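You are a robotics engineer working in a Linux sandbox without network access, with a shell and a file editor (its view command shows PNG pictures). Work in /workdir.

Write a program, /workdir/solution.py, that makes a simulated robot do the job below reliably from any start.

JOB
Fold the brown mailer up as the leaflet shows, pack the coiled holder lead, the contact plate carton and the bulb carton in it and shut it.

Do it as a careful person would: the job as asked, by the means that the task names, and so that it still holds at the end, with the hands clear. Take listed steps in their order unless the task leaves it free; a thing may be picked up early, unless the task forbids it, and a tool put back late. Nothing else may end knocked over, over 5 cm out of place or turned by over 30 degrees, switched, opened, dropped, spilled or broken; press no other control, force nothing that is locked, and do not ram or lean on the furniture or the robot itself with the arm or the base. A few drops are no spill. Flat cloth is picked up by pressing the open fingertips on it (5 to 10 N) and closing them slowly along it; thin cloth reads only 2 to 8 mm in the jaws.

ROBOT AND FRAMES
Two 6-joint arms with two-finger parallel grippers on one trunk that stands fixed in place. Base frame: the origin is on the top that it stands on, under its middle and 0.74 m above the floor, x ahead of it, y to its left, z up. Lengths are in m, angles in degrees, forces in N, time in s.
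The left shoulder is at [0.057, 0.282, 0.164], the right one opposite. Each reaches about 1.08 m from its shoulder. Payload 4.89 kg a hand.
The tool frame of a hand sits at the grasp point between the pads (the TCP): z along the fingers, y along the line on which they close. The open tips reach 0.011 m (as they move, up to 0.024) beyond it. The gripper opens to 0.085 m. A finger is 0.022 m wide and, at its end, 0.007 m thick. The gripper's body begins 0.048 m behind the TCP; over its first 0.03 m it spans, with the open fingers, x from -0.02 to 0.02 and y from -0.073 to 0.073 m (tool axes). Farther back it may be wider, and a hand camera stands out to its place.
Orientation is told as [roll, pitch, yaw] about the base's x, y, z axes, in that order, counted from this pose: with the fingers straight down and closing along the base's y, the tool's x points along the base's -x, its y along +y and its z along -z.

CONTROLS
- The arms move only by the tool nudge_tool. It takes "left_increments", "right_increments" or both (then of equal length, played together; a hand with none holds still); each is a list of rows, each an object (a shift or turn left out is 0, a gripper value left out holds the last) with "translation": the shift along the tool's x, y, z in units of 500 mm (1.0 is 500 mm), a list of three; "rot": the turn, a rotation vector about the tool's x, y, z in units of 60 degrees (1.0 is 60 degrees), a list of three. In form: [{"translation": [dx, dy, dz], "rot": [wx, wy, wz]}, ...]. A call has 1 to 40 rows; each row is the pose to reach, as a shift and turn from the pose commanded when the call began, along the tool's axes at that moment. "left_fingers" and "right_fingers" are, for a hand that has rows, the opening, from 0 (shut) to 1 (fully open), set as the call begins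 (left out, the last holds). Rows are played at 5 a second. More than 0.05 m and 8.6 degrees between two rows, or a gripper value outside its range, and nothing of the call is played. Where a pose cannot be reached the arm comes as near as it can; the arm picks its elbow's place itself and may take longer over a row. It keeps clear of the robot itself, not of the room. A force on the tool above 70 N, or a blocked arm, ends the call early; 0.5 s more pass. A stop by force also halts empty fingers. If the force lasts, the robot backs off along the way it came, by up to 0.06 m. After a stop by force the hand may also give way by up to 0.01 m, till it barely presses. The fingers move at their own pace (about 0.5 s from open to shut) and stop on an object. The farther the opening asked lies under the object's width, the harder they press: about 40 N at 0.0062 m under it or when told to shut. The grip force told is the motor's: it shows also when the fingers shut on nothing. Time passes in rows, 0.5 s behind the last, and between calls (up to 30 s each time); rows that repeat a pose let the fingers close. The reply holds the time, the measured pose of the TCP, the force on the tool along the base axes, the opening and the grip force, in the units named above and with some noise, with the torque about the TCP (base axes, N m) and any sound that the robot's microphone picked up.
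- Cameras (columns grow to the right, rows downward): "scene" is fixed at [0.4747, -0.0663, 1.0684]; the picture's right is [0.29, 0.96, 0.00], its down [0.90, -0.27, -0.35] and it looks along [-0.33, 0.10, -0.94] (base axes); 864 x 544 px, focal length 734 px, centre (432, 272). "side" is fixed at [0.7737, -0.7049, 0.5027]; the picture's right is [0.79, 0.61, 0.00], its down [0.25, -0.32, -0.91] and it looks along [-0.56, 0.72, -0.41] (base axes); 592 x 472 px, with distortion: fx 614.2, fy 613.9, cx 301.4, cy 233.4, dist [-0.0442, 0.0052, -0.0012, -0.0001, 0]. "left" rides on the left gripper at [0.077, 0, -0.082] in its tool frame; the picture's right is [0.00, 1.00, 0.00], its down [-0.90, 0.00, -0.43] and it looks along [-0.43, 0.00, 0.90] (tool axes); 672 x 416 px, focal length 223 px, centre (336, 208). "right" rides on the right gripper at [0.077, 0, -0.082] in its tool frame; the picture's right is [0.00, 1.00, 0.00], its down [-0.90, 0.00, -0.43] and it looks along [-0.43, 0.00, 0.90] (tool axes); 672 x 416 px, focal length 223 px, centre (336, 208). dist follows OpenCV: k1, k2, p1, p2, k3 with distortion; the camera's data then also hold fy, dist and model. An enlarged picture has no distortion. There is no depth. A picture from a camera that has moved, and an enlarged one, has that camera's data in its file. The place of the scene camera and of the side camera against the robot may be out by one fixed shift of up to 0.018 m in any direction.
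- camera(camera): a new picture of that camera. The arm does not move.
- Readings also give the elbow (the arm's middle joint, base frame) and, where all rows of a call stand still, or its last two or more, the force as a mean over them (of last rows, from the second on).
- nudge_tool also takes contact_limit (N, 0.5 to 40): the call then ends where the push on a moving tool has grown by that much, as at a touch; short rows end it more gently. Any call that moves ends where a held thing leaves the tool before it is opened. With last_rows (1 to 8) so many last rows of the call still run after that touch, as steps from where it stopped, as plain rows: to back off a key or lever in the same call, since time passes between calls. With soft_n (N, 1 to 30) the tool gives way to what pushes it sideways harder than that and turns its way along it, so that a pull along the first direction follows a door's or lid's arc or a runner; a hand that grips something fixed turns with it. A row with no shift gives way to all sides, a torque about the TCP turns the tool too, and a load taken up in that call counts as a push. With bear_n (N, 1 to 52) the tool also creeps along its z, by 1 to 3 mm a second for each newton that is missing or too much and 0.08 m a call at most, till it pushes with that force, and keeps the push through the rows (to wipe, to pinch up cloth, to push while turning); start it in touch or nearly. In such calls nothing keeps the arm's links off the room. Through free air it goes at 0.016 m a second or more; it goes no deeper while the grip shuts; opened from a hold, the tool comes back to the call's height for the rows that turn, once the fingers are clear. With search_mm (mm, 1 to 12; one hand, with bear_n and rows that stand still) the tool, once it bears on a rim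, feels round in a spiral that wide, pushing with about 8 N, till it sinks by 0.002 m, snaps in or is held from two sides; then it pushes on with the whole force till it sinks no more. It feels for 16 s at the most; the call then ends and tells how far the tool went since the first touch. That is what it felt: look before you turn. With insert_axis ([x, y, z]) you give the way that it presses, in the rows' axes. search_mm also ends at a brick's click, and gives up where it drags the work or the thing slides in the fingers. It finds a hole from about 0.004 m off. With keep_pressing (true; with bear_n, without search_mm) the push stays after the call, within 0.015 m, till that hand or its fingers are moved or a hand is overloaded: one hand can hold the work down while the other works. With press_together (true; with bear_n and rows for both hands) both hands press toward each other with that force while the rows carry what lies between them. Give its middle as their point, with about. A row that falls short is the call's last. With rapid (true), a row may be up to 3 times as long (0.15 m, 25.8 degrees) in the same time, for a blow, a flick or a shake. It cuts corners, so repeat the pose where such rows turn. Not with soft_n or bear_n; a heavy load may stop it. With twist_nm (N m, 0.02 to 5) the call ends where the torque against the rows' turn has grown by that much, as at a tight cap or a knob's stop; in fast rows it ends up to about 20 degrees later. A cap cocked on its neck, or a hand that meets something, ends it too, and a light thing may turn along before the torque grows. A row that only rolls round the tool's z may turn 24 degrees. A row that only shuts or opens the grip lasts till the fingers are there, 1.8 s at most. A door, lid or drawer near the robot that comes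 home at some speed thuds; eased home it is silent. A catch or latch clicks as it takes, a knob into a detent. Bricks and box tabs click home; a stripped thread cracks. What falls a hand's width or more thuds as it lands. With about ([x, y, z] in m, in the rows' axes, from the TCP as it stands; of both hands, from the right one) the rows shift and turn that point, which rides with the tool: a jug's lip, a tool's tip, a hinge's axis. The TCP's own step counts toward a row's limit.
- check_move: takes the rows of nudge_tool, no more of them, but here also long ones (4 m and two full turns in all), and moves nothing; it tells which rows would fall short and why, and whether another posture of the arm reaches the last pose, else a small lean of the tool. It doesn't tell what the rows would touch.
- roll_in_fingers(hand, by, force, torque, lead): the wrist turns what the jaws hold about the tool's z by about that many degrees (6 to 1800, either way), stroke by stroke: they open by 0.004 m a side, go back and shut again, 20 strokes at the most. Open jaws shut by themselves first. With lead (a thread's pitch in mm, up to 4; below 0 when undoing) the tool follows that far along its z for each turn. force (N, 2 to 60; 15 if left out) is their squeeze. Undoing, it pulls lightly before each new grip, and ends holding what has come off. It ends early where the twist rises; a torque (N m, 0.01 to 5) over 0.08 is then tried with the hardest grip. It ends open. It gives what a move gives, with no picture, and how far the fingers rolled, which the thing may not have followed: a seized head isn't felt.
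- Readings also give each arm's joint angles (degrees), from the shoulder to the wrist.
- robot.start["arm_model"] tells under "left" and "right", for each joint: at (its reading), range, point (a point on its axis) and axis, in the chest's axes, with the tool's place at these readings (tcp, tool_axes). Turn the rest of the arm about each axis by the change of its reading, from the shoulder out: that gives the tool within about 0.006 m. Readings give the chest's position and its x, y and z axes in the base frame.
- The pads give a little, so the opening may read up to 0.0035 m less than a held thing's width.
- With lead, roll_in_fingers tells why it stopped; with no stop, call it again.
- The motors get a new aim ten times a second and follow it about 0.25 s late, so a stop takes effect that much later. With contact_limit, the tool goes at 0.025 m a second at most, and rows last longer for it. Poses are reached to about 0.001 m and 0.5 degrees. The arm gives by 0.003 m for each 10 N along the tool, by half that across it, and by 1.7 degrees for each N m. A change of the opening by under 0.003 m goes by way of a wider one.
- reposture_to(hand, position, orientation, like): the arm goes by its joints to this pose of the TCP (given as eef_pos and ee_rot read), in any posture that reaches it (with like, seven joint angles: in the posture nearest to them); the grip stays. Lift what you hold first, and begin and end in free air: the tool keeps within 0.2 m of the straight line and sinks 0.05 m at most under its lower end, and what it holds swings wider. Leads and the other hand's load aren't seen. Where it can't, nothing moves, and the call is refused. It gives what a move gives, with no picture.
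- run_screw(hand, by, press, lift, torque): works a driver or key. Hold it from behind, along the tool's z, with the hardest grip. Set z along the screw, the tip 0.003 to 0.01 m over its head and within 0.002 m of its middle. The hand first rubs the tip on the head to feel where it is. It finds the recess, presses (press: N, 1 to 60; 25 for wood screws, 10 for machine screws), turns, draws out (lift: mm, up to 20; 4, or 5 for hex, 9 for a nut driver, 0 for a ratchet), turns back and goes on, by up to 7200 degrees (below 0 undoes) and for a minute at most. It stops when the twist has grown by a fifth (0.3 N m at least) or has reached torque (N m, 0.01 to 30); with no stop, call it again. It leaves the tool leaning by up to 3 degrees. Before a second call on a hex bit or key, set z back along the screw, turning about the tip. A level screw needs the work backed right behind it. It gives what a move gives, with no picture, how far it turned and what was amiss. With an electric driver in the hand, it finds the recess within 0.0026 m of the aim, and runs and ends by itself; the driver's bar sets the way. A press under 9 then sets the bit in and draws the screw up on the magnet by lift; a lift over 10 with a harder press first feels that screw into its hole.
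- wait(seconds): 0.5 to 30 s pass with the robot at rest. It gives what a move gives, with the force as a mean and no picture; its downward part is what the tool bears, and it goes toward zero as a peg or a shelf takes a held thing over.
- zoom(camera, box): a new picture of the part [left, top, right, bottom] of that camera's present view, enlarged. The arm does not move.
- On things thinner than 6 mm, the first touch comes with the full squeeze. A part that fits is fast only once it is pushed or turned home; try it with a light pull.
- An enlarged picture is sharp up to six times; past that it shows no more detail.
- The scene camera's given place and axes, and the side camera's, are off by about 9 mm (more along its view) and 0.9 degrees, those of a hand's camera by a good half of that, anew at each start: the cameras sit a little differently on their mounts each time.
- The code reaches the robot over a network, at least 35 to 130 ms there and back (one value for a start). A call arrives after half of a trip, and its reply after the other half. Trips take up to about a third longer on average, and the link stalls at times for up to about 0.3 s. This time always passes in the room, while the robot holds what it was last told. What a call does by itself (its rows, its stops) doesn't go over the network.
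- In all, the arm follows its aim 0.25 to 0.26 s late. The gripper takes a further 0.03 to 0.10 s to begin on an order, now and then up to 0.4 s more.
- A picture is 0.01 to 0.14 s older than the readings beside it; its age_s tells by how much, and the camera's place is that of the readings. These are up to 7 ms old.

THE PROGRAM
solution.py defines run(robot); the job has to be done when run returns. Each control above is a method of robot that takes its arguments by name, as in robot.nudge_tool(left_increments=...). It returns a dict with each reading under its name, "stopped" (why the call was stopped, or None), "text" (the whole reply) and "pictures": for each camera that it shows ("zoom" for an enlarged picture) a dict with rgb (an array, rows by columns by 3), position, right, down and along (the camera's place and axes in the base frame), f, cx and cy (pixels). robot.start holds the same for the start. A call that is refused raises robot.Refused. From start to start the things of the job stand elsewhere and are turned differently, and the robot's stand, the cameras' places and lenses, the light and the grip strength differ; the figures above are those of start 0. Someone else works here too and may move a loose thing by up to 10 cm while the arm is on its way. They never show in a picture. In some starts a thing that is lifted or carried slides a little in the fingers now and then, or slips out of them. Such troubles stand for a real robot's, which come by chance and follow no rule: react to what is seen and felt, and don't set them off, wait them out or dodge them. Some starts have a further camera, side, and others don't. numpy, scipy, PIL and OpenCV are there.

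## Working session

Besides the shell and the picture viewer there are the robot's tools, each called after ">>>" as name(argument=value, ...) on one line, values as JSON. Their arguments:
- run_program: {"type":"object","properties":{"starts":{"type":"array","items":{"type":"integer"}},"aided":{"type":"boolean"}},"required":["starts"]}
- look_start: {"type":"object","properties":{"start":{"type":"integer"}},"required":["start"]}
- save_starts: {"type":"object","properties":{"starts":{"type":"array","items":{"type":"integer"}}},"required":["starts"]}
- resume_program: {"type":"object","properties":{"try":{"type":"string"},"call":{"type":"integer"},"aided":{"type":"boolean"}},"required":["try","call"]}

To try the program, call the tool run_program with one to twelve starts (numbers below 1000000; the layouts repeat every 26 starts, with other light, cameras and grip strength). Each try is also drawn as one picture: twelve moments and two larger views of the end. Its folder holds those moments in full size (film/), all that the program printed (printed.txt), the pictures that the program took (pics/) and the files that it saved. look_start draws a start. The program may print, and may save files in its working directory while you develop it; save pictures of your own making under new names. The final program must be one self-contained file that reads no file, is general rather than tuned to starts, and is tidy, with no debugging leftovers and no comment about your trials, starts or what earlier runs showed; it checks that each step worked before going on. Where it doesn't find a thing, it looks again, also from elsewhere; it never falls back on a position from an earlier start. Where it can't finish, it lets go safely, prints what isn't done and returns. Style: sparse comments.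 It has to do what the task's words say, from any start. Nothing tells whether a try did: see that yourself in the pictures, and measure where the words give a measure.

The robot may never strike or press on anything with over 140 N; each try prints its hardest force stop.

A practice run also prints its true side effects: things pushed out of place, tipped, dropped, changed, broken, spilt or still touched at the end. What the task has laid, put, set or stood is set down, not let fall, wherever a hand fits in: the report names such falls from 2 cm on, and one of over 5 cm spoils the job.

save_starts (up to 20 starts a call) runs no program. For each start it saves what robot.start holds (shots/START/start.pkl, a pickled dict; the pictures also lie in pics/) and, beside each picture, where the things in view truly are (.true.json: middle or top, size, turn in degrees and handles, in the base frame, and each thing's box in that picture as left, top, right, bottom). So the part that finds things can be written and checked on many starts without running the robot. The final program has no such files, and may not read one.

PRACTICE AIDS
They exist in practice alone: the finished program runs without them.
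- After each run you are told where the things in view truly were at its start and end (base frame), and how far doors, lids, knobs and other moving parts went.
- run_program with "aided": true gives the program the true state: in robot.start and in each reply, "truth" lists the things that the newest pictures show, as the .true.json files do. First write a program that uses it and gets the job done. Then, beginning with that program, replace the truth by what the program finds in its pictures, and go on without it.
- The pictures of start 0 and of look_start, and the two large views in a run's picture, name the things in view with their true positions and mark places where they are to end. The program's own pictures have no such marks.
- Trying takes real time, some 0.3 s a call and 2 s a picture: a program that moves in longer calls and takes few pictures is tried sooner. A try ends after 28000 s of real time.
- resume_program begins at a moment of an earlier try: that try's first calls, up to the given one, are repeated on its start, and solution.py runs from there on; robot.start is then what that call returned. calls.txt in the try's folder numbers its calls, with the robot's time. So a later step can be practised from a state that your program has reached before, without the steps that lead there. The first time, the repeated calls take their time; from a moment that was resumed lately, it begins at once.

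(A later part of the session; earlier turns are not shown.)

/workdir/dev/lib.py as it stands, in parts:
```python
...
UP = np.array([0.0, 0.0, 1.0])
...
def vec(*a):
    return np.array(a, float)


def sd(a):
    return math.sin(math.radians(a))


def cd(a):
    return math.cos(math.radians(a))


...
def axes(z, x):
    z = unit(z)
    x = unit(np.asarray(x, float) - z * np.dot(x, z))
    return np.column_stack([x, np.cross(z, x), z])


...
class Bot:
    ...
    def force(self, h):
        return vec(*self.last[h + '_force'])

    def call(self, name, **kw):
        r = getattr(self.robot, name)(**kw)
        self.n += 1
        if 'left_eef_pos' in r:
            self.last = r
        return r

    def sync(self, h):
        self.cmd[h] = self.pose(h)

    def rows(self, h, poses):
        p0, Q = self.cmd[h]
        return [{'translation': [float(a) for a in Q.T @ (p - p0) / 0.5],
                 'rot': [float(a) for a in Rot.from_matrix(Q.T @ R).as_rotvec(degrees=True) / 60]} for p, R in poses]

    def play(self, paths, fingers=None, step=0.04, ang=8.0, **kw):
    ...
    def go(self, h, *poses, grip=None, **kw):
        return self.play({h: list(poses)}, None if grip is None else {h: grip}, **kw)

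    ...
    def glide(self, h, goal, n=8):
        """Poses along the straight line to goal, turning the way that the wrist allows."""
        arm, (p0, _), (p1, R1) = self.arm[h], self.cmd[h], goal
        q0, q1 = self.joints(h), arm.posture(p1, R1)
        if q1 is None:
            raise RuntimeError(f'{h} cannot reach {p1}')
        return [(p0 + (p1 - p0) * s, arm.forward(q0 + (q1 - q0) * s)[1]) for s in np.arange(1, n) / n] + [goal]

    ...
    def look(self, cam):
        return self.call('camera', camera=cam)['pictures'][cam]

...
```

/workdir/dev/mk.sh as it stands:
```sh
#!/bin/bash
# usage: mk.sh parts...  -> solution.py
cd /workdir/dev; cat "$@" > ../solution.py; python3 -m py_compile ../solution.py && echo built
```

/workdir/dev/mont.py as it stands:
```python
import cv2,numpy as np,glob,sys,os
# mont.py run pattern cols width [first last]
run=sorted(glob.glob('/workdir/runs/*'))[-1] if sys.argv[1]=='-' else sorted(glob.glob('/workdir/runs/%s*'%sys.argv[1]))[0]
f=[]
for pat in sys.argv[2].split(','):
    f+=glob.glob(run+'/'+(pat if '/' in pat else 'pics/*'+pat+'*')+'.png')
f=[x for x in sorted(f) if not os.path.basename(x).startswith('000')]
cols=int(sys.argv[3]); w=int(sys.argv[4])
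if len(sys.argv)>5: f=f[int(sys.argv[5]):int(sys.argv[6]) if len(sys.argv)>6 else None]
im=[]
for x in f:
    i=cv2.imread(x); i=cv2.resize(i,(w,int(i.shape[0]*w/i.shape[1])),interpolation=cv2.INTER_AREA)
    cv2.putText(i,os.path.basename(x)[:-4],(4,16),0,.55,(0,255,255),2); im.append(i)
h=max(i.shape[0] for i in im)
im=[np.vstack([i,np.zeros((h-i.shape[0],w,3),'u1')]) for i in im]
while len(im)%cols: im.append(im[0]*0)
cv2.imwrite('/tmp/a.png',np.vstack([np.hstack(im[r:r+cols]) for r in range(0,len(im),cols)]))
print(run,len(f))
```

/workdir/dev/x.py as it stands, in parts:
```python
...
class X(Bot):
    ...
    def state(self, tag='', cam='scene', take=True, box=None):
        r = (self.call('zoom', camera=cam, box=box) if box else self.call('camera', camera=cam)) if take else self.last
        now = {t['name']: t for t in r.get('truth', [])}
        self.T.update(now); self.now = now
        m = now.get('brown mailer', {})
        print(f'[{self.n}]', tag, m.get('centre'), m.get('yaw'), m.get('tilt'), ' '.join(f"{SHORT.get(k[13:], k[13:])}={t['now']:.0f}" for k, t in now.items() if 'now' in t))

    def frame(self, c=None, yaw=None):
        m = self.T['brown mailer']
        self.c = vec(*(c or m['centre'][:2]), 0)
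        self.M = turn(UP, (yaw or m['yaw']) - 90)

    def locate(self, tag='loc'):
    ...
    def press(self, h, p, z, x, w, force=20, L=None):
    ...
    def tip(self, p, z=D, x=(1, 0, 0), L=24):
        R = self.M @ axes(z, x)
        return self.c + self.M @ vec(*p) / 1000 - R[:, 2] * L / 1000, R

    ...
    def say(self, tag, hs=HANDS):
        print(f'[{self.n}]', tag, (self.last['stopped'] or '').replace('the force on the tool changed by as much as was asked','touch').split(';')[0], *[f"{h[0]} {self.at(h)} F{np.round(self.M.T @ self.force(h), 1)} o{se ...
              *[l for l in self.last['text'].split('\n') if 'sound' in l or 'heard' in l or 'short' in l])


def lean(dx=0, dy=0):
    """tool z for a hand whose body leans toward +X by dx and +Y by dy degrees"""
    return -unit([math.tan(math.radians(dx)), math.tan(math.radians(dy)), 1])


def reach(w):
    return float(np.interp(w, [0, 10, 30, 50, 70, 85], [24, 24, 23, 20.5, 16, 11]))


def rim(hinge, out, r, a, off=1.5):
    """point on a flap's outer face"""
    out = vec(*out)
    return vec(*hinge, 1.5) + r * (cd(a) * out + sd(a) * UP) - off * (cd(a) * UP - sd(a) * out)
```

```bash
cd /workdir
cat > dev/s0.py <<'EOF'


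def s0(b, goal=(.27, 0.0001)):
    b.locate()
    x = (1, 0, 0)
    b.play({'left': b.glide('left', b.tip((60, 60, 120), D, x)) + [b.tip((0, 0, 20), D, x, reach(85))],
            'right': b.glide('right', (vec(.3, -.25, .2), axes(D, (0, -1, 0))))}, {'left': .06, 'right': 0})
    for i in range(2):
        b.go('left', b.tip((0, 0, 8), D, x, reach(60)))
        b.go('left', *[b.tip((0, 0, 3), D, x, reach(60))] * 5, bear_n=18); b.say('bear'); b.sync('left')
        p, R = b.cmd['left']
        b.frame(list(goal), 90)
        q, R = b.tip((0, 0, 3), D, x, 11)
        q[2] = p[2]
        b.go('left', (q, R), step=.006, ang=2, bear_n=18)
        b.say('slid'); b.sync('left')
        b.go('left', b.tip((0, 0, 25), D, x))
        b.locate()
        if np.linalg.norm(b.c[:2] - goal) < .004: break


def settle(b, h, pose, tol=.3):
    for i in range(4):
        b.go(h, *[pose] * 3)
        e = b.pose(h)[0] - pose[0]
        if np.abs(e).max() * 1000 < tol or np.linalg.norm(b.force(h)) > 2.5: break
        b.sync(h)


def lift(b, h, hinge, out, R, z, x, angles, half=6.5, want=5, log=True):
    out = vec(*out)
    over = -2.5
    def at(a):
        r, d = (R - over, 0) if a < 90 else (R - over, 0)
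        return b.tip(rim(hinge, out, r, a) + half * out + .1 * UP, z, x)
    def radial(a): return float(b.M.T @ b.force(h) @ (cd(a) * out + sd(a) * UP))
    a = angles[0]
    p = at(a)
    b.go(h, (p[0] + UP * .004, p[1])); b.sync(h)
    settle(b, h, p)
    for i in range(10):
        b.go(h, *[at(a)] * 3)
        f = radial(a)
        if log: b.say(f'seek {over:.1f} {f:.1f}', [h])
        if f > want * .8: break
        over += 1.5 if f < 1.5 else (want - f) / 2.5
    for a in angles[1:]:
        b.go(h, *[at(a)] * 3)
        f = radial(a)
        if log: b.say(f'{a} over {over:.1f} f {f:.1f}', [h])
        over += float(np.clip((want - f) / 3, -1.5, 1.5))
    return over
EOF
cat > dev/e1.py <<'EOF'


def run(robot):
    b = X(robot)
    s0(b)
    zl, x = lean(60, 0), (1, 0, 0)
    zr, xr = D, (0, -1, 0)
    b.go('left', b.tip((15, 0, 60), lean(30, 0), x), b.tip((15, 0, 25), zl, x, 11), grip=.085)
    b.press('left', (15, 0, 3 + 11 * sd(60)), zl, x, 85)
    b.go('right', *b.glide('right', b.tip((-210, -90, 100), zr, xr)), b.tip((-210, -90, 10), zr, xr))
    b.locate()
    lift(b, 'right', (-51.3, -90), (-1, 0, 0), 147.3, zr, xr, [0, 1, 2.5, 4, 6, 9, 12, 16, 20, 25, 30, 35, 40, 46, 52, 58, 64, 70, 76, 82, 88, 94, 100])
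    b.state()
    b.look('side')
EOF
dev/mk.sh lib.py model.py x.py s0.py e1.py
```

```text
built
```

>>> run_program(starts=[8], aided=true)

```text
start 8: the program ran to its end; ended at 60 s after 50 calls; force stops 0; side effects: kit box is still touched; picture: runs/018_start8/film.png
truly, at the start (base frame, m): brown mailer middle [0.217, -0.008, 0.002], turned 94.0 degrees; coiled holder lead middle [0.235, -0.31, 0.009], turned 139.0 degrees; brown mailer inside top [0.213, -0.008, 0.003], turned 94.0 degrees; contact plate carton middle [0.072, 0.213, 0.01], turned 41.0 degrees; bulb carton middle [0.227, 0.257, 0.014], turned 71.0 degrees; brown mailer left front ear middle [0.302, -0.104, 0.002], turned to -0.0 degrees (shut 90.0, open 0.0); brown mailer front wall middle [0.296, -0.002, 0.002], turned to 0.0 degrees (shut 90.0, open 0.0)
truly, at the end (base frame, m): brown mailer middle [0.269, -0.001, 0.002], turned 91.0 degrees; coiled holder lead middle [0.235, -0.31, 0.009], turned 139.0 degrees; brown mailer inside top [0.265, -0.001, 0.003], turned 91.0 degrees; contact plate carton middle [0.072, 0.213, 0.01], turned 41.0 degrees; bulb carton middle [0.227, 0.257, 0.014], turned 71.0 degrees; brown mailer front wall middle [0.347, 0.001, 0.002], turned to 0.4 degrees (shut 90.0, open 0.0); brown mailer back wall middle [0.19, -0.003, 0.002], turned to 0.0 degrees (shut 90.0, open 0.0); brown mailer right outer wall middle [0.267, 0.11, 0.002], turned to 0.1 degrees (shut 90.0, open 0.0); brown mailer left outer wall middle [0.271, -0.112, 0.002], turned to 0.6 degrees (shut 90.0, open 0.0); brown mailer right front ear middle [0.344, 0.103, 0.002], turned to 0.4 degrees (shut 90.0, open 0.0); brown mailer left front ear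 middle [0.348, -0.102, 0.002], turned to 0.3 degrees (shut 90.0, open 0.0); brown mailer right wall top middle [0.266, 0.141, 0.002], turned to -0.0 degrees (shut 90.0, open 0.0); brown mailer right back ear middle [0.189, 0.1, 0.002], turned to 0.3 degrees (shut 90.0, open 0.0); brown mailer left back ear middle [0.193, -0.105, 0.002], turned to 0.3 degrees (shut 90.0, open 0.0); brown mailer left wall top middle [0.272, -0.143, 0.002], turned to -0.1 degrees (shut 90.0, open 0.0); brown mailer left inner wall middle [0.272, -0.173, 0.002], turned to -0.0 degrees (shut 90.0, open 0.0)
truly, parts that move: brown mailer left front ear turns from 90 (shut) to 0 (open) degrees: -0 at the start, -0 to 0.3 on the way, 0.3 at the end; brown mailer front wall turns from 90 (shut) to 0 (open) degrees: 0 at the start, 0 to 0.4 on the way, 0.4 at the end; brown mailer right front ear turns from 90 (shut) to 0 (open) degrees: -0 at the start, -0 to 0.4 on the way, 0.4 at the end; brown mailer right outer wall turns from 90 (shut) to 0 (open) degrees: -0 at the start, -0 to 0.2 on the way, 0.1 at the end; brown mailer right wall top turns from 90 (shut) to 0 (open) degrees: -0 at the start, -0 to -0 on the way, -0 at the end; brown mailer right inner wall turns from 90 (shut) to 0 (open) degrees: -0 at the start, -0 to -0 on the way, -0 at the end; brown mailer left inner wall turns from 90 (shut) to 0 (open) degrees: -0 at the start, -0 to -0 on the way, -0 at the end; brown mailer left wall top turns from 90 (shut) to 0 (open) degrees: -0 at the start, -0.1 to -0 on the way, -0.1 at the end
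 slid  l [-1.  -0.8 -3.5] F[-6.4 -0.3 16.1] o61.4 r [  30.6 -250.4  175.6] F[-0.3  0.  -0.7] o0.0
[13] loc [0.268, 0.0, 0.002] 91.0 0 F=0 B=0 ro=0 lo=0 rfe=0 lfe=0 rbe=0 lbe=0 rt=-0 lt=-0 lid=-0
    at 0.2676 -0.0003 1.04
    press left 5.1 [-3.4  3.4 20.5] [14.1  0.9 12. ]
[18] loc [0.268, -0.001, 0.002] 91.0 0 F=0 lw=-0 tuck flap=-0 B=0 lid=-0 ro=0 lo=1 rfe=0 lfe=0 lbe=0 rt=-0
    at 0.2676 -0.0005 0.98
[21] seek -2.5 0.3  r [-207.4  -90.     0.2] F[-0.3 -0.1  0.9] o0.0
[22] seek -1.0 0.3  r [-206.5  -89.6    0. ] F[-0.3  0.1 -0.3] o0.0
[23] seek 0.5 -0.7  r [-204.4  -89.7    0.1] F[ 0.7 -0.4 -0.4] o0.0
[24] seek 2.0 0.2  r [-203.3  -89.5    0. ] F[-0.2  0.3 -0.2] o0.0
[25] seek 3.5 2.4  r [-202.9  -89.2   -0.1] F[-2.4 -1.7  0.5] o0.0
[26] seek 4.5 5.2  r [-201.8  -89.7    0. ] F[-5.2  0.8  1.8] o0.0
[27] 1 over 4.5 f 4.7  r [-201.8  -89.9    2.1] F[-4.7 -1.3 -0.2] o0.0
[28] 2.5 over 4.6 f 4.5  r [-201.7  -89.9    5.5] F[-4.5 -1.1 -0.3] o0.0
[29] 4 over 4.8 f 3.4  r [-201.2  -89.8    9.5] F[-3.4 -2.4  0.2] o0.0
[30] 6 over 5.3 f 4.4  r [-200.5  -89.6   14.8] F[-4.5 -3.   0.1] o0.0
[31] 9 over 5.5 f 4.6  r [-200.   -89.5   21.3] F[-5.  -0.6 -2.3] o0.0
[32] 12 over 5.6 f 0.3  r [-197.   -89.3   29.1] F[-0.3  0.2 -0.1] o0.0
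[33] 16 over 7.1 f -0.1  r [-193.4  -89.3   38.5] F[ 0.   0.3 -0.3] o0.0
[34] 20 over 8.6 f 0.3  r [-189.5  -89.8   47.1] F[-0.1  0.2  0.5] o0.0
[35] 25 over 10.1 f 0.4  r [-183.8  -89.2   58. ] F[-0.9  0.4 -0.9] o0.0
[36] 30 over 11.6 f 0.1  r [-176.7  -88.7   68.2] F[-0.1  0.1  0. ] o0.0
[37] 35 over 13.1 f -0.1  r [-169.2  -89.9   77.4] F[ 0.1  0.3 -0.1] o0.0
[38] 40 over 14.6 f 1.0  r [-160.6  -89.4   85.7] F[-0.5  0.3  0.9] o0.0
[39] 46 over 16.0 f 0.2  r [-151.2  -88.9   95.2] F[ 0.4 -0.9  0.7] o0.0
[40] 52 over 17.5 f -0.4  r [-139.7  -88.9  103.4] F[ 0.6 -0.4 -0.1] o0.0
[41] 58 over 19.0 f 0.2  r [-127.9  -89.1  110.3] F[-0.2  0.5  0.1] o0.0
[42] 64 over 20.5 f -0.8  r [-115.9  -88.7  115. ] F[ 1.6  0.4 -0.1] o0.0
[43] 70 over 22.0 f -0.6  r [-103.5  -89.   119.5] F[ 0.5  0.3 -0.5] o0.0
[44] 76 over 23.5 f 0.2  r [-90.2 -89.1 121.8] F[-0.7 -0.2  0. ] o0.0
[45] 82 over 25.0 f -0.3  r [-77.2 -88.8 122.3] F[ 0.6 -0.3 -0.2] o0.0
[46] 88 over 26.5 f -0.5  r [-64.5 -88.5 122.6] F[-0.5 -0.3 -0.5] o0.0
[47] 94 over 28.0 f -0.0  r [-51.9 -89.3 121. ] F[-0.3 -0.3  0. ] o0.0
[48] 100 over 29.5 f -0.4  r [-39.1 -89.2 118.6] F[ 0.2 -0.3 -0.4] o0.0
[49]  [0.269, -0.001, 0.002] 91.0 0 F=0 B=0 ro=0 lo=1 rfe=0 lfe=0 rt=-0 rbe=0 lbe=0 lt=-0 li=-0
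```

```bash
cd /workdir; cat > dev/e2.py <<'EOF'


def run(robot):
    b = X(robot)
    b.state('a', 'side'); b.state('b', 'right'); b.state('c', 'left')
    b.call('wait', seconds=2); b.say('w')
EOF
dev/mk.sh lib.py model.py x.py s0.py e2.py; sed -n 28,34p runs/018_start8/calls.txt | cut -c1-150
```

```text
built
28 36.8 s nudge_tool
29 37.9 s nudge_tool
30 39.1 s nudge_tool
31 40.3 s nudge_tool
32 41.5 s nudge_tool
33 42.6 s nudge_tool
34 43.8 s nudge_tool
```

>>> resume_program(try="018_start8", call=31, aided=true)

```text
start 8: the program ran to its end; ended at 43 s after 5 calls; force stops 0; side effects: kit box is still touched; kit box flap is still touched; kit box left dust is still touched; picture: runs/019_start8/film.png
truly, at the start (base frame, m): brown mailer middle [0.217, -0.008, 0.002], turned 94.0 degrees; coiled holder lead middle [0.235, -0.31, 0.009], turned 139.0 degrees; brown mailer inside top [0.213, -0.008, 0.003], turned 94.0 degrees; contact plate carton middle [0.072, 0.213, 0.01], turned 41.0 degrees; bulb carton middle [0.227, 0.257, 0.014], turned 71.0 degrees; brown mailer left front ear middle [0.302, -0.104, 0.002], turned to -0.0 degrees (shut 90.0, open 0.0); brown mailer front wall middle [0.296, -0.002, 0.002], turned to 0.0 degrees (shut 90.0, open 0.0)
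truly, at the end (base frame, m): brown mailer middle [0.269, -0.001, 0.002], turned 91.0 degrees; coiled holder lead middle [0.235, -0.31, 0.009], turned 139.0 degrees; brown mailer inside top [0.265, -0.001, 0.003], turned 91.0 degrees; contact plate carton middle [0.072, 0.213, 0.01], turned 41.0 degrees; bulb carton middle [0.227, 0.257, 0.014], turned 71.0 degrees; brown mailer left lid wing middle [0.115, -0.096, 0.016], turned to 2.9 degrees (shut 90.0, open 0.0); brown mailer front wall middle [0.347, 0.001, 0.002], turned to 0.4 degrees (shut 90.0, open 0.0); brown mailer tuck flap middle [0.041, -0.005, 0.026], turned to -3.7 degrees (shut 90.0, open 0.0); brown mailer back wall middle [0.19, -0.002, 0.004], turned to 5.8 degrees (shut 90.0, open 0.0); brown mailer lid middle [0.113, -0.004, 0.015], turned to 3.8 degrees (shut 90.0, open 0.0); brown mailer right outer wall middle [0.267, 0.11, 0.002], turned to 0.1 degrees (shut 90.0, open 0.0); brown mailer left outer wall middle [0.271, -0.112, 0.002], turned to 0.6 degrees (shut 90.0, open 0.0); brown mailer right front ear middle [0.344, 0.103, 0.002], turned to 0.4 degrees (shut 90.0, open 0.0); brown mailer left front ear middle [0.348, -0.102, 0.002], turned to 0.3 degrees (shut 90.0, open 0.0); brown mailer left back ear middle [0.193, -0.105, 0.004], turned to 0.3 degrees (shut 90.0, open 0.0); brown mailer right back ear middle [0.189, 0.1, 0.004], turned to 0.3 degrees (shut 90.0, open 0.0)
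truly, parts that move: brown mailer left front ear turns from 90 (shut) to 0 (open) degrees: -0 at the start, -0 to 0.3 on the way, 0.3 at the end; brown mailer front wall turns from 90 (shut) to 0 (open) degrees: 0 at the start, 0 to 0.4 on the way, 0.4 at the end; brown mailer right front ear turns from 90 (shut) to 0 (open) degrees: -0 at the start, -0 to 0.4 on the way, 0.4 at the end; brown mailer right outer wall turns from 90 (shut) to 0 (open) degrees: -0 at the start, -0 to 0.2 on the way, 0.1 at the end; brown mailer right wall top turns from 90 (shut) to 0 (open) degrees: -0 at the start, -0 to -0 on the way, -0 at the end; brown mailer right inner wall turns from 90 (shut) to 0 (open) degrees: -0 at the start, -0 to -0 on the way, -0 at the end; brown mailer left inner wall turns from 90 (shut) to 0 (open) degrees: -0 at the start, -0 to -0 on the way, -0 at the end; brown mailer left wall top turns from 90 (shut) to 0 (open) degrees: -0 at the start, -0 to -0 on the way, -0 at the end
[1] start [0.269, -0.001, 0.002] 91.0 0 lw=3 F=0 tuck flap=-4 B=6 lid=4 ro=0 lo=1 rfe=0 lfe=0 lbe=0 rbe=0
[2] a [0.269, -0.001, 0.002] 91.0 0 lw=3 F=0 tuck flap=-4 B=6 lid=4 ro=0 lo=1 rfe=0 lfe=0 lbe=0 rbe=0
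[3] b [0.269, -0.001, 0.002] 91.0 0 lw=3 F=0 tuck flap=-4 B=6 lid=4 ro=0 lo=1 rfe=0 lfe=0 lbe=0 rbe=0
[4] c [0.269, -0.001, 0.002] 91.0 0 lw=3 F=0 tuck flap=-4 B=6 lid=4 ro=0 lo=1 rfe=0 lfe=0 lbe=0 rbe=0
[5] w  l [2.3 1.2 5.4] F[-1.3  2.5 19.7] o85.8 r [-201.1  -89.    21.3] F[-3.5 -0.5 -1.2] o0.2
```

```bash
cd /workdir; python3 dev/mont.py - scene,side,right,left 2 700
```

```text
/workdir/runs/019_start8 4
```

View /tmp/a.png

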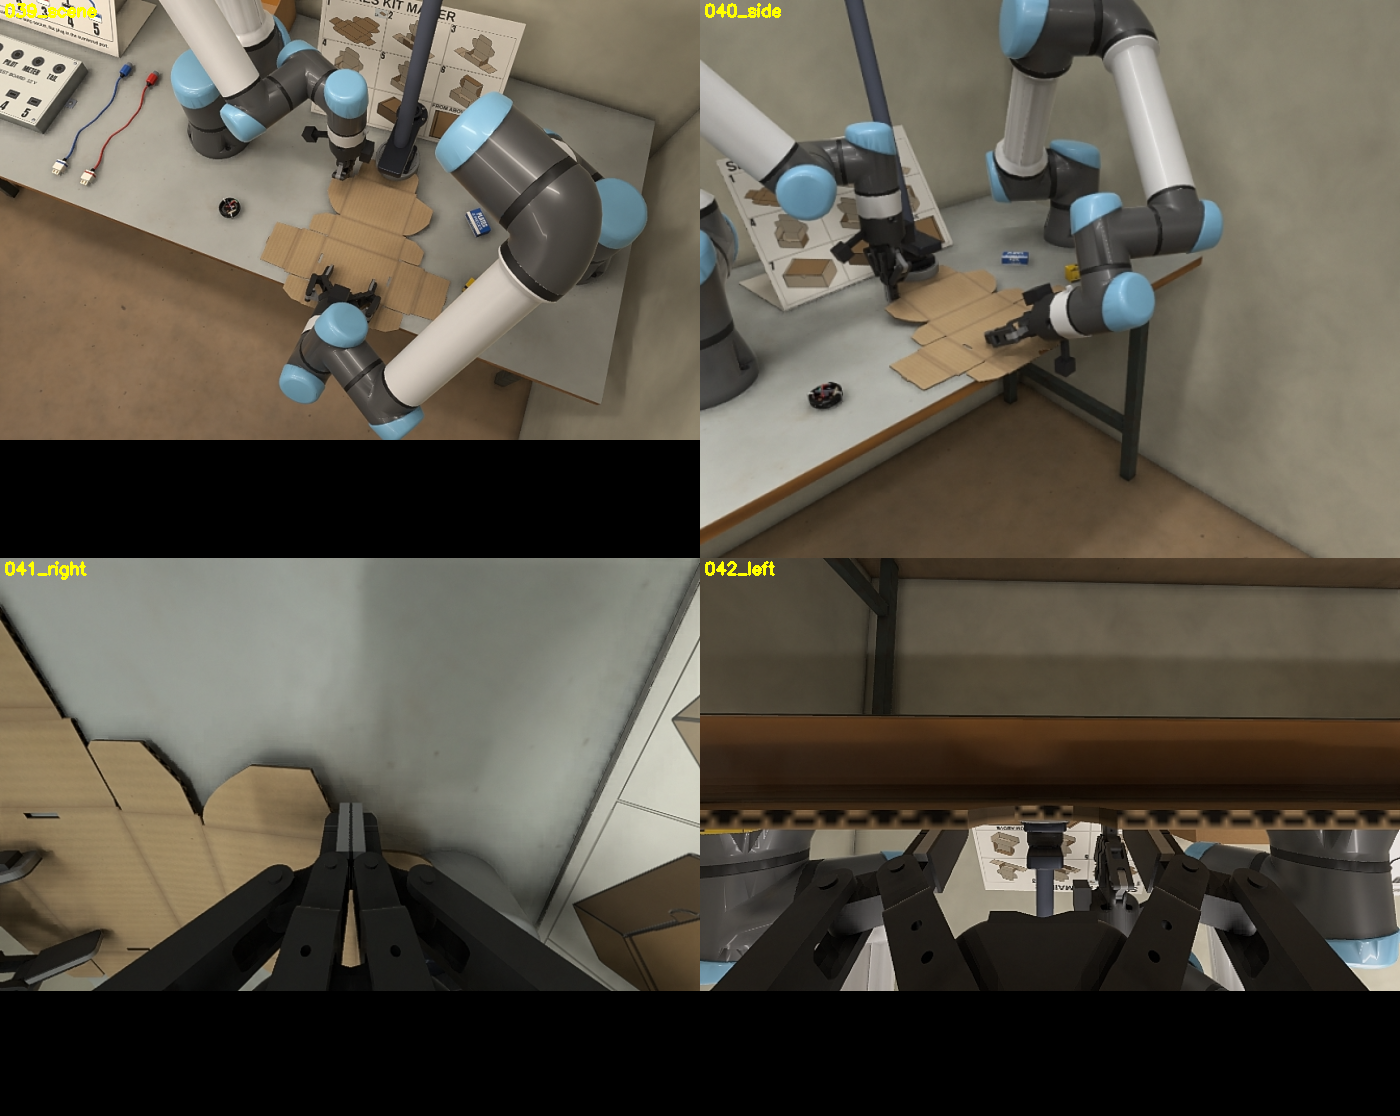

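```bash
cd /workdir
cat > dev/e2.py <<'EOF'


def run(robot):
    b = X(robot)
    b.frame([0.0001, 0.0001], 90)
    z, x = lean(75, 0), (-1, 0, 0)
    b.go('right', *b.glide('right', (vec(.45, -.35, .25), axes(D, (0, -1, 0)))))
    b.go('left', *b.glide('left', b.tip((250, 0, 150), lean(30, 0), (0, 1, 0))), grip=0)
    b.go('left', *b.glide('left', b.tip((220, 0, 80), z, (0, 0.3, 1))))
    first = True
    for y, h in [(0, 12), (0, 25), (0, 40), (0, 60), (0, 100), (0, 140), (0, 200), (30, 40), (50, 40), (70, 40), (30, 100), (50, 100), (70, 100)]:
        xs = list(range(160, -20, -5))
        poses = [b.tip((a, y, h), z, (0, 0.3, 1)) for a in xs]
        r = robot.check_move(left_increments=b.rows('left', poses))
        t = r['text'].split('truth')[0]
        print(y, h, t[:420 if first else 200].replace('\n', ' '))
        first = False
EOF
dev/mk.sh lib.py model.py x.py s0.py e2.py
```

```text
built
```

>>> run_program(starts=[8], aided=true)

```text
start 8: the program ran to its end; ended at 12 s after 16 calls; force stops 0; side effects: none; picture: runs/020_start8/film.png
truly, at the start (base frame, m): brown mailer middle [0.217, -0.008, 0.002], turned 94.0 degrees; coiled holder lead middle [0.235, -0.31, 0.009], turned 139.0 degrees; brown mailer inside top [0.213, -0.008, 0.003], turned 94.0 degrees; contact plate carton middle [0.072, 0.213, 0.01], turned 41.0 degrees; bulb carton middle [0.227, 0.257, 0.014], turned 71.0 degrees; brown mailer left front ear middle [0.302, -0.104, 0.002], turned to -0.0 degrees (shut 90.0, open 0.0); brown mailer front wall middle [0.296, -0.002, 0.002], turned to 0.0 degrees (shut 90.0, open 0.0)
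truly, at the end (base frame, m): brown mailer middle [0.217, -0.008, 0.002], turned 94.0 degrees; coiled holder lead middle [0.235, -0.31, 0.009], turned 139.0 degrees; brown mailer inside top [0.213, -0.008, 0.003], turned 94.0 degrees; contact plate carton middle [0.072, 0.213, 0.01], turned 41.0 degrees; bulb carton middle [0.227, 0.257, 0.014], turned 71.0 degrees; brown mailer front wall middle [0.296, -0.002, 0.002], turned to 0.0 degrees (shut 90.0, open 0.0); brown mailer back wall middle [0.138, -0.013, 0.002], turned to -0.0 degrees (shut 90.0, open 0.0); brown mailer right outer wall middle [0.209, 0.103, 0.002], turned to -0.0 degrees (shut 90.0, open 0.0); brown mailer right front ear middle [0.287, 0.1, 0.002], turned to -0.0 degrees (shut 90.0, open 0.0); brown mailer left front ear middle [0.302, -0.104, 0.002], turned to -0.0 degrees (shut 90.0, open 0.0); brown mailer left outer wall middle [0.225, -0.118, 0.002], turned to -0.0 degrees (shut 90.0, open 0.0); brown mailer right wall top middle [0.207, 0.134, 0.002], turned to -0.0 degrees (shut 90.0, open 0.0); brown mailer right back ear middle [0.133, 0.089, 0.002], turned to 0.0 degrees (shut 90.0, open 0.0); brown mailer left wall top middle [0.227, -0.149, 0.002], turned to -0.0 degrees (shut 90.0, open 0.0); brown mailer left back ear middle [0.147, -0.115, 0.002], turned to 0.0 degrees (shut 90.0, open 0.0); brown mailer right inner wall middle [0.205, 0.164, 0.002], turned to -0.0 degrees (shut 90.0, open 0.0)
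truly, parts that move: brown mailer left front ear turns from 90 (shut) to 0 (open) degrees: -0 at the start, -0 to -0 on the way, -0 at the end; brown mailer front wall turns from 90 (shut) to 0 (open) degrees: 0 at the start, 0 to 0 on the way, 0 at the end; brown mailer left inner wall turns from 90 (shut) to 0 (open) degrees: -0 at the start, -0 to -0 on the way, -0 at the end; brown mailer left wall top turns from 90 (shut) to 0 (open) degrees: -0 at the start, -0 to -0 on the way, -0 at the end; brown mailer left outer wall turns from 90 (shut) to 0 (open) degrees: -0 at the start, -0 to -0 on the way, -0 at the end; brown mailer right front ear turns from 90 (shut) to 0 (open) degrees: -0 at the start, -0 to -0 on the way, -0 at the end; brown mailer right outer wall turns from 90 (shut) to 0 (open) degrees: -0 at the start, -0 to -0 on the way, -0 at the end; brown mailer back wall turns from 90 (shut) to 0 (open) degrees: -0 at the start, -0 to -0 on the way, -0 at the end
[0] start [0.217, -0.008, 0.002] 94.0 0 lfe=-0 F=0
0 12 left hand would fall short: row 25, 26, 27, 28, 29, 30, 31, 32, 33, 34, 35, 36 (row 25: the arm would meet the robot's body; short by 0.006 m and 0.0 degrees; no clear posture reaches the last pose from here)
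0 25 left hand would fall short: row 23, 24, 25, 26, 27, 28, 29, 30, 31, 32, 33, 34, 35, 36 (row 23: the arm would meet the robot's body; short by 0.007 m and 0.0 degrees; no clear posture reaches the last
0 40 left hand would fall short: row 23, 24, 25, 26, 27, 28, 29, 30, 31, 32, 33, 34, 35, 36 (row 23: the arm would meet the robot's body; short by 0.006 m and 0.0 degrees; no clear posture reaches the last
0 60 left hand would fall short: row 24, 25, 26, 27, 28, 29, 30, 31, 32, 33, 34, 35, 36 (row 24: the arm would meet the robot's body; short by 0.005 m and 0.0 degrees; no clear posture reaches the last pos
0 100 left hand would fall short: row 28, 29, 30, 31, 32, 33, 34, 35, 36 (row 28: the arm would meet the robot's body; short by 0.006 m and 0.0 degrees; no clear posture reaches the last pose from here)
0 140 left hand would fall short: row 32, 33, 34, 35, 36 (row 32: the arm would meet the robot's body; short by 0.005 m and 0.0 degrees; no clear posture reaches the last pose from here)
0 200 left hand would fall short: row 35, 36 (row 35: the arm would meet the robot's body; short by 0.006 m and 0.0 degrees; no clear posture reaches the last pose from here)
30 40 left hand would fall short: row 24, 25, 26, 27, 28, 29, 30, 31, 32, 33, 34, 35, 36 (row 24: the arm would meet the robot's body; short by 0.003 m and 0.0 degrees; no clear posture reaches the last pos
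50 40 left hand would fall short: row 28, 29, 30, 31, 32, 33, 34, 35, 36 (row 28: the arm would meet the robot's body; short by 0.007 m and 0.0 degrees; no clear posture reaches the last pose from here)
70 40 left hand would fall short: row 36 (row 36: the arm would meet the robot's body; short by 0.006 m and 0.0 degrees; no clear posture reaches the last pose from here; it does with the tool turned by [-2
30 100 left hand would fall short: row 30, 31, 32, 33, 34, 35, 36 (row 30: the arm would meet the robot's body; short by 0.007 m and 0.0 degrees; no clear posture reaches the last pose from here)
50 100 every row is in reach
70 100 every row is in reach
```

```bash
cd /workdir
sed -i 's/goal=(.27, 0.0001)/goal=(.312, 0.0001)/' dev/s0.py
sed -i "s/b.say('bear'); //; s/b.say('slid'); //" dev/s0.py
sed -i 's/70, 76, 82, 88, 94, 100\])/70, 76, 82, 88, 94, 100, 108, 116, 124, 130])/' dev/e1.py
dev/mk.sh lib.py model.py x.py s0.py e1.py; cat dev/ortho.py
```

```text
built
import pickle,numpy as np,cv2,sys
T,out=pickle.load(open('/workdir/runs/005_start0/d.pkl','rb'))
c=np.array(T['brown mailer']['centre']); a=np.radians(121.7)
# X front, Y along (right wall side)
Y=np.array([np.cos(a),np.sin(a),0]); X=np.array([np.sin(a),-np.cos(a),0])
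M=np.array([X,Y,[0,0,1]])
for k,t in T.items():
    if 'pivot' in t:
        f=lambda p:np.round(M@(np.array(p)-c)*1000,1)[:2]
        print(k[13:],'c',f(t['centre']),'piv',f(t['pivot']),'ax',np.round(M@t['axis'],2),[f(h) for h in t.get('handles',[])],t['shut_open'])
def ortho(pic,s=3000):
    xs=np.arange(-0.28,0.13,1/s); ys=np.arange(-0.22,0.22,1/s)
    P=c+xs[:,None,None]*X+ys[None,:,None]*Y; P[...,2]=0.003
    d=P-pic['position']; z=d@pic['along']
    u=pic['cx']+pic['f']*(d@pic['right'])/z; v=pic['cy']+pic['f']*(d@pic['down'])/z
    im=cv2.remap(pic['rgb'][:,:,::-1].copy(),u.astype('f')-.5,v.astype('f')-.5,cv2.INTER_CUBIC)
    ok=(u>2)&(v>2)&(u<pic['rgb'].shape[1]-2)&(v<pic['rgb'].shape[0]-2)
    return im,ok
im,ok=ortho(out[0])
for p in out[1:5]:
    i,o=ortho(p); im[o]=i[o]
cv2.imwrite('/tmp/o1.png',im)
for x in range(-280,131,20):
    cv2.line(im,(0,(x+280)*3),(12,(x+280)*3),(0,0,255)); cv2.putText(im,str(x),(14,(x+280)*3+4),0,.4,(0,0,255))
for y in range(-220,221,20):
    cv2.line(im,((y+220)*3,0),((y+220)*3,12),(0,0,255)); cv2.putText(im,str(y),((y+220)*3-12,24),0,.4,(0,0,255))
cv2.imwrite('/tmp/a.png',im)
```

>>> run_program(starts=[8], aided=true)

```text
start 8: the program ran to its end; ended at 68 s after 55 calls; force stops 0; side effects: kit box is still touched; picture: runs/021_start8/film.png
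truly, at the start (base frame, m): brown mailer middle [0.217, -0.008, 0.002], turned 94.0 degrees; coiled holder lead middle [0.235, -0.31, 0.009], turned 139.0 degrees; brown mailer inside top [0.213, -0.008, 0.003], turned 94.0 degrees; contact plate carton middle [0.072, 0.213, 0.01], turned 41.0 degrees; bulb carton middle [0.227, 0.257, 0.014], turned 71.0 degrees; brown mailer left front ear middle [0.302, -0.104, 0.002], turned to -0.0 degrees (shut 90.0, open 0.0); brown mailer front wall middle [0.296, -0.002, 0.002], turned to 0.0 degrees (shut 90.0, open 0.0)
truly, at the end (base frame, m): brown mailer middle [0.311, 0.001, 0.002], turned 91.0 degrees; coiled holder lead middle [0.235, -0.31, 0.009], turned 139.0 degrees; brown mailer inside top [0.307, 0.0, 0.003], turned 91.0 degrees; contact plate carton middle [0.072, 0.213, 0.01], turned 41.0 degrees; bulb carton middle [0.227, 0.257, 0.014], turned 71.0 degrees; brown mailer front wall middle [0.39, 0.002, 0.002], turned to 0.4 degrees (shut 90.0, open 0.0); brown mailer back wall middle [0.232, -0.001, 0.002], turned to 1.3 degrees (shut 90.0, open 0.0); brown mailer left outer wall middle [0.314, -0.11, 0.002], turned to 0.3 degrees (shut 90.0, open 0.0); brown mailer right outer wall middle [0.308, 0.112, 0.002], turned to 0.1 degrees (shut 90.0, open 0.0); brown mailer left front ear middle [0.391, -0.1, 0.002], turned to 0.3 degrees (shut 90.0, open 0.0); brown mailer right front ear middle [0.386, 0.105, 0.002], turned to 0.4 degrees (shut 90.0, open 0.0); brown mailer left wall top middle [0.314, -0.141, 0.002], turned to -0.1 degrees (shut 90.0, open 0.0); brown mailer left inner wall middle [0.315, -0.171, 0.002], turned to -0.0 degrees (shut 90.0, open 0.0); brown mailer left back ear middle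 [0.236, -0.103, 0.002], turned to 0.3 degrees (shut 90.0, open 0.0); brown mailer right back ear middle [0.231, 0.101, 0.002], turned to 0.4 degrees (shut 90.0, open 0.0); brown mailer right wall top middle [0.308, 0.142, 0.002], turned to -0.0 degrees (shut 90.0, open 0.0)
truly, parts that move: brown mailer left front ear turns from 90 (shut) to 0 (open) degrees: -0 at the start, -0 to 0.3 on the way, 0.3 at the end; brown mailer front wall turns from 90 (shut) to 0 (open) degrees: 0 at the start, 0 to 0.5 on the way, 0.4 at the end; brown mailer right front ear turns from 90 (shut) to 0 (open) degrees: -0 at the start, -0 to 0.4 on the way, 0.4 at the end; brown mailer right outer wall turns from 90 (shut) to 0 (open) degrees: -0 at the start, -0 to 0.1 on the way, 0.1 at the end; brown mailer right wall top turns from 90 (shut) to 0 (open) degrees: -0 at the start, -0 to -0 on the way, -0 at the end; brown mailer right inner wall turns from 90 (shut) to 0 (open) degrees: -0 at the start, -0 to -0 on the way, -0 at the end; brown mailer left inner wall turns from 90 (shut) to 0 (open) degrees: -0 at the start, -0 to -0 on the way, -0 at the end; brown mailer left wall top turns from 90 (shut) to 0 (open) degrees: -0 at the start, -0.1 to -0 on the way, -0.1 at the end
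 11.8]
[18] loc [0.309, 0.0, 0.002] 91.0 0 F=0 lw=0 tuck flap=0 B=0 lid=-0 lo=0 ro=0 lfe=0 rfe=0 lbe=0 lt=-0
    at 0.3094 0.0003 1.15
[22] seek -2.5 -0.0  r [-207.9  -89.7    0. ] F[0.  0.3 2.8] o0.0
[23] seek -1.0 -0.4  r [-206.9  -90.    -0.1] F[ 0.4 -0.1 -0.2] o0.0
[24] seek 0.5 -0.3  r [-204.8  -89.3    0. ] F[ 0.3  0.6 -0.5] o0.0
[25] seek 2.0 0.7  r [-203.5  -90.3   -0.1] F[-0.7 -0.4 -0.4] o0.0
[26] seek 3.5 1.5  r [-202.6  -89.9   -0.1] F[-1.5 -1.1  0.2] o0.0
[27] seek 4.9 4.0  r [-201.4  -90.3   -0.3] F[-4.  -2.2  1.5] o0.0
[28] 1 over 4.9 f 3.5  r [-201.7  -90.3    2. ] F[-3.5 -0.  -0.2] o0.0
[29] 2.5 over 5.4 f 3.4  r [-201.4  -90.4    5.4] F[-3.4 -1.5  0.1] o0.0
[30] 4 over 5.9 f 4.8  r [-200.9  -90.5    9.2] F[-4.7 -1.3  0.6] o0.0
[31] 6 over 6.0 f 5.2  r [-200.1  -90.4   13.4] F[-5.2 -1.1  0.5] o0.0
[32] 9 over 5.9 f 4.0  r [-199.   -90.5   21.6] F[-4.1 -1.1 -0.3] o0.0
[33] 12 over 6.2 f 3.1  r [-197.8  -90.3   28.7] F[-3.1 -2.3  0. ] o0.0
[34] 16 over 6.9 f 3.5  r [-195.   -90.4   38. ] F[-3.6 -1.4  0.2] o0.0
[35] 20 over 7.4 f 4.9  r [-191.6  -90.2   47.3] F[-5.1 -2.6  0.3] o0.0
[36] 25 over 7.4 f 4.0  r [-186.7  -90.2   58.9] F[-4.1 -1.9  0.6] o0.0
[37] 30 over 7.7 f -0.2  r [-180.   -89.5   69.6] F[ 0.2 -0.2 -0.1] o0.0
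[38] 35 over 9.2 f -0.0  r [-172.   -89.5   79.2] F[0.4 0.4 0.5] o0.0
[39] 40 over 10.7 f -0.0  r [-163.6  -89.2   88.5] F[-0.2  0.2 -0.3] o0.0
[40] 46 over 12.2 f 0.5  r [-152.5  -89.2   97.7] F[-0.1  0.6  0.6] o0.0
[41] 52 over 13.7 f -0.2  r [-141.5  -89.   105.9] F[ 0.7 -0.9  0.3] o0.0
[42] 58 over 15.2 f -0.3  r [-129.   -89.3  113.2] F[ 0.3 -0.2 -0.2] o0.0
[43] 64 over 16.7 f 0.7  r [-116.6  -89.6  118.2] F[-0.1  0.3  0.7] o0.0
[44] 70 over 18.2 f 0.2  r [-103.4  -89.1  122.3] F[-0.5 -0.7  0. ] o0.0
[45] 76 over 19.7 f 0.3  r [-90.  -89.3 124.5] F[ 0.8 -0.2  0.5] o0.0
[46] 82 over 21.2 f -0.1  r [-77.  -89.2 125.6] F[ 0.3 -0.4 -0.1] o0.0
[47] 88 over 22.7 f 0.7  r [-63.4 -88.8 125.4] F[0.8 0.2 0.7] o0.0
[48] 94 over 24.1 f 0.1  r [-50.5 -89.2 123.9] F[ 0.1 -0.   0.1] o0.0
[49] 100 over 25.6 f -0.4  r [-37.8 -89.1 121.5] F[-0.8  0.  -0.3] o0.0
[50] 108 over 27.1 f 0.1  r [-22.2 -88.8 115.9] F[-0.3  0.6  0.2] o0.0
[51] 116 over 28.6 f -0.6  r [ -7.  -88.8 108.7] F[ 0.   0.2 -0.7] o0.0
[52] 124 over 30.1 f -0.8  r [  6.9 -88.4  99. ] F[-0.6  0.6 -0.6] o0.0
[53] 130 over 31.6 f -0.3  r [ 15.6 -89.   90.2] F[-0.4  0.   0. ] o0.0
[54]  [0.311, 0.001, 0.002] 91.0 0 F=0 B=1 lo=0 ro=0 lfe=0 rfe=0 lt=-0 li=-0 lbe=0 rbe=0 rt=-0
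```

```bash
cd /workdir; cat > dev/e2.py <<'EOF'


def run(robot):
    b = X(robot)
    b.state('a', 'side'); b.state('b', 'right')
    b.call('wait', seconds=2); b.say('w')
EOF
dev/mk.sh lib.py model.py x.py s0.py e2.py
```

```text
built
```

>>> resume_program(try="021_start8", call=36, aided=true)

```text
start 8: the program ran to its end; ended at 51 s after 4 calls; force stops 0; side effects: kit box is still touched; kit box left dust is still touched; picture: runs/022_start8/film.png
truly, at the start (base frame, m): brown mailer middle [0.217, -0.008, 0.002], turned 94.0 degrees; coiled holder lead middle [0.235, -0.31, 0.009], turned 139.0 degrees; brown mailer inside top [0.213, -0.008, 0.003], turned 94.0 degrees; contact plate carton middle [0.072, 0.213, 0.01], turned 41.0 degrees; bulb carton middle [0.227, 0.257, 0.014], turned 71.0 degrees; brown mailer left front ear middle [0.302, -0.104, 0.002], turned to -0.0 degrees (shut 90.0, open 0.0); brown mailer front wall middle [0.296, -0.002, 0.002], turned to 0.0 degrees (shut 90.0, open 0.0)
truly, at the end (base frame, m): brown mailer middle [0.311, 0.001, 0.002], turned 91.0 degrees; coiled holder lead middle [0.235, -0.31, 0.009], turned 139.0 degrees; brown mailer inside top [0.307, 0.001, 0.003], turned 91.0 degrees; contact plate carton middle [0.072, 0.213, 0.01], turned 41.0 degrees; bulb carton middle [0.227, 0.257, 0.014], turned 71.0 degrees; brown mailer front wall middle [0.39, 0.002, 0.002], turned to 0.4 degrees (shut 90.0, open 0.0); brown mailer left lid wing middle [0.165, -0.095, 0.041], turned to 4.3 degrees (shut 90.0, open 0.0); brown mailer tuck flap middle [0.098, -0.004, 0.075], turned to 0.0 degrees (shut 90.0, open 0.0); brown mailer back wall middle [0.233, -0.001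, 0.009], turned to 15.5 degrees (shut 90.0, open 0.0); brown mailer lid middle [0.163, -0.003, 0.04], turned to 12.7 degrees (shut 90.0, open 0.0); brown mailer left outer wall middle [0.314, -0.11, 0.002], turned to 0.4 degrees (shut 90.0, open 0.0); brown mailer right outer wall middle [0.309, 0.112, 0.002], turned to 0.1 degrees (shut 90.0, open 0.0); brown mailer left front ear middle [0.391, -0.1, 0.002], turned to 0.3 degrees (shut 90.0, open 0.0); brown mailer right front ear middle [0.386, 0.105, 0.002], turned to 0.4 degrees (shut 90.0, open 0.0); brown mailer left back ear middle [0.237, -0.103, 0.009], turned to 0.3 degrees (shut 90.0, open 0.0); brown mailer right back ear middle [0.232, 0.101, 0.009], turned to 0.4 degrees (shut 90.0, open 0.0)
truly, parts that move: brown mailer left front ear turns from 90 (shut) to 0 (open) degrees: -0 at the start, -0 to 0.3 on the way, 0.3 at the end; brown mailer front wall turns from 90 (shut) to 0 (open) degrees: 0 at the start, 0 to 0.5 on the way, 0.4 at the end; brown mailer right front ear turns from 90 (shut) to 0 (open) degrees: -0 at the start, -0 to 0.4 on the way, 0.4 at the end; brown mailer right outer wall turns from 90 (shut) to 0 (open) degrees: -0 at the start, -0 to 0.1 on the way, 0.1 at the end; brown mailer right wall top turns from 90 (shut) to 0 (open) degrees: -0 at the start, -0 to -0 on the way, -0 at the end; brown mailer right inner wall turns from 90 (shut) to 0 (open) degrees: -0 at the start, -0 to -0 on the way, -0 at the end; brown mailer left inner wall turns from 90 (shut) to 0 (open) degrees: -0 at the start, -0 to -0 on the way, -0 at the end; brown mailer left wall top turns from 90 (shut) to 0 (open) degrees: -0 at the start, -0.1 to -0 on the way, -0.1 at the end
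[1] start [0.311, 0.001, 0.002] 91.0 0 F=0 lw=4 tuck flap=0 B=16 lid=13 lo=0 ro=0 lfe=0 rfe=0 lbe=0 rbe=0
[2] a [0.311, 0.001, 0.002] 91.0 0 F=0 lw=4 tuck flap=0 B=16 lid=13 lo=0 ro=0 lfe=0 rfe=0 lbe=0 rbe=0
[3] b [0.311, 0.001, 0.002] 91.0 0 F=0 lw=4 tuck flap=0 B=16 lid=13 lo=0 ro=0 lfe=0 rfe=0 lbe=0 rbe=0
[4] w  l [ 2.6 -0.8  5.3] F[ 0.5  1.  19. ] o85.8 r [-188.2  -91.2   59. ] F[-4.9 -2.1  1. ] o0.2
```

```bash
cd /workdir
cat >> dev/s0.py <<'EOF'


def drag(b, h, at, n, angles, want=4, log=True, gap=2.5):
    """at(a, over) -> pose; n = direction of the force on the finger"""
    n = vec(*n)
    over = -gap
    def push(): return float(b.M.T @ b.force(h) @ n)
    a = angles[0]
    p = at(a, over)
    b.go(h, (p[0] + UP * .004, p[1])); b.sync(h)
    settle(b, h, p)
    for i in range(12):
        b.go(h, *[at(a, over)] * 3)
        f = push()
        if f > want * .8: break
        over += 1.2 if f < 1.5 else (want - f) / 2.5
    b.say(f'seek {over:.1f} {f:.1f}', [h])
    for a0, a in zip(angles, angles[1:]):
        b.go(h, *[at(t, over) for t in np.linspace(a0, a, 3)[1:]], *[at(a, over)] * 2)
        f = push()
        if log: b.say(f'{a} over {over:.1f} f {f:.1f}', [h])
        over += float(np.clip((want - f) / 3, -1, 1))
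    return over
EOF
cat > dev/e1.py <<'EOF'


def run(robot):
    b = X(robot)
    s0(b)
    zl, x = lean(60, 0), (1, 0, 0)
    zr, xr = D, (0, -1, 0)
    b.go('left', b.tip((10, 0, 60), lean(30, 0), x), b.tip((10, 0, 25), zl, x, 11), grip=.085)
    b.press('left', (10, 0, 3 + 11 * sd(60)), zl, x, 85, force=32)
    b.go('right', *b.glide('right', b.tip((-220, -84, 100), zr, xr)), b.tip((-220, -84, 10), zr, xr))
    b.locate()
    def at(a, over):
        depth = np.interp(a, [0, 30, 90], [1.4, 1.4, 1.4])
        return b.tip(rim((-51.3, -67.7 - 11 + over), (-1, 0, 0), 169, a, 0) - depth * UP, zr, xr)
    drag(b, 'right', at, (0, -1, 0), [0, 1, 3, 6, 10, 15, 22, 30, 40, 50, 60, 70, 80, 90, 100, 110, 120, 130])
    b.state('held', 'side')
    b.call('wait', seconds=30)
    b.state('held', 'side')
EOF
dev/mk.sh lib.py model.py x.py s0.py e1.py
```

```text
built
```

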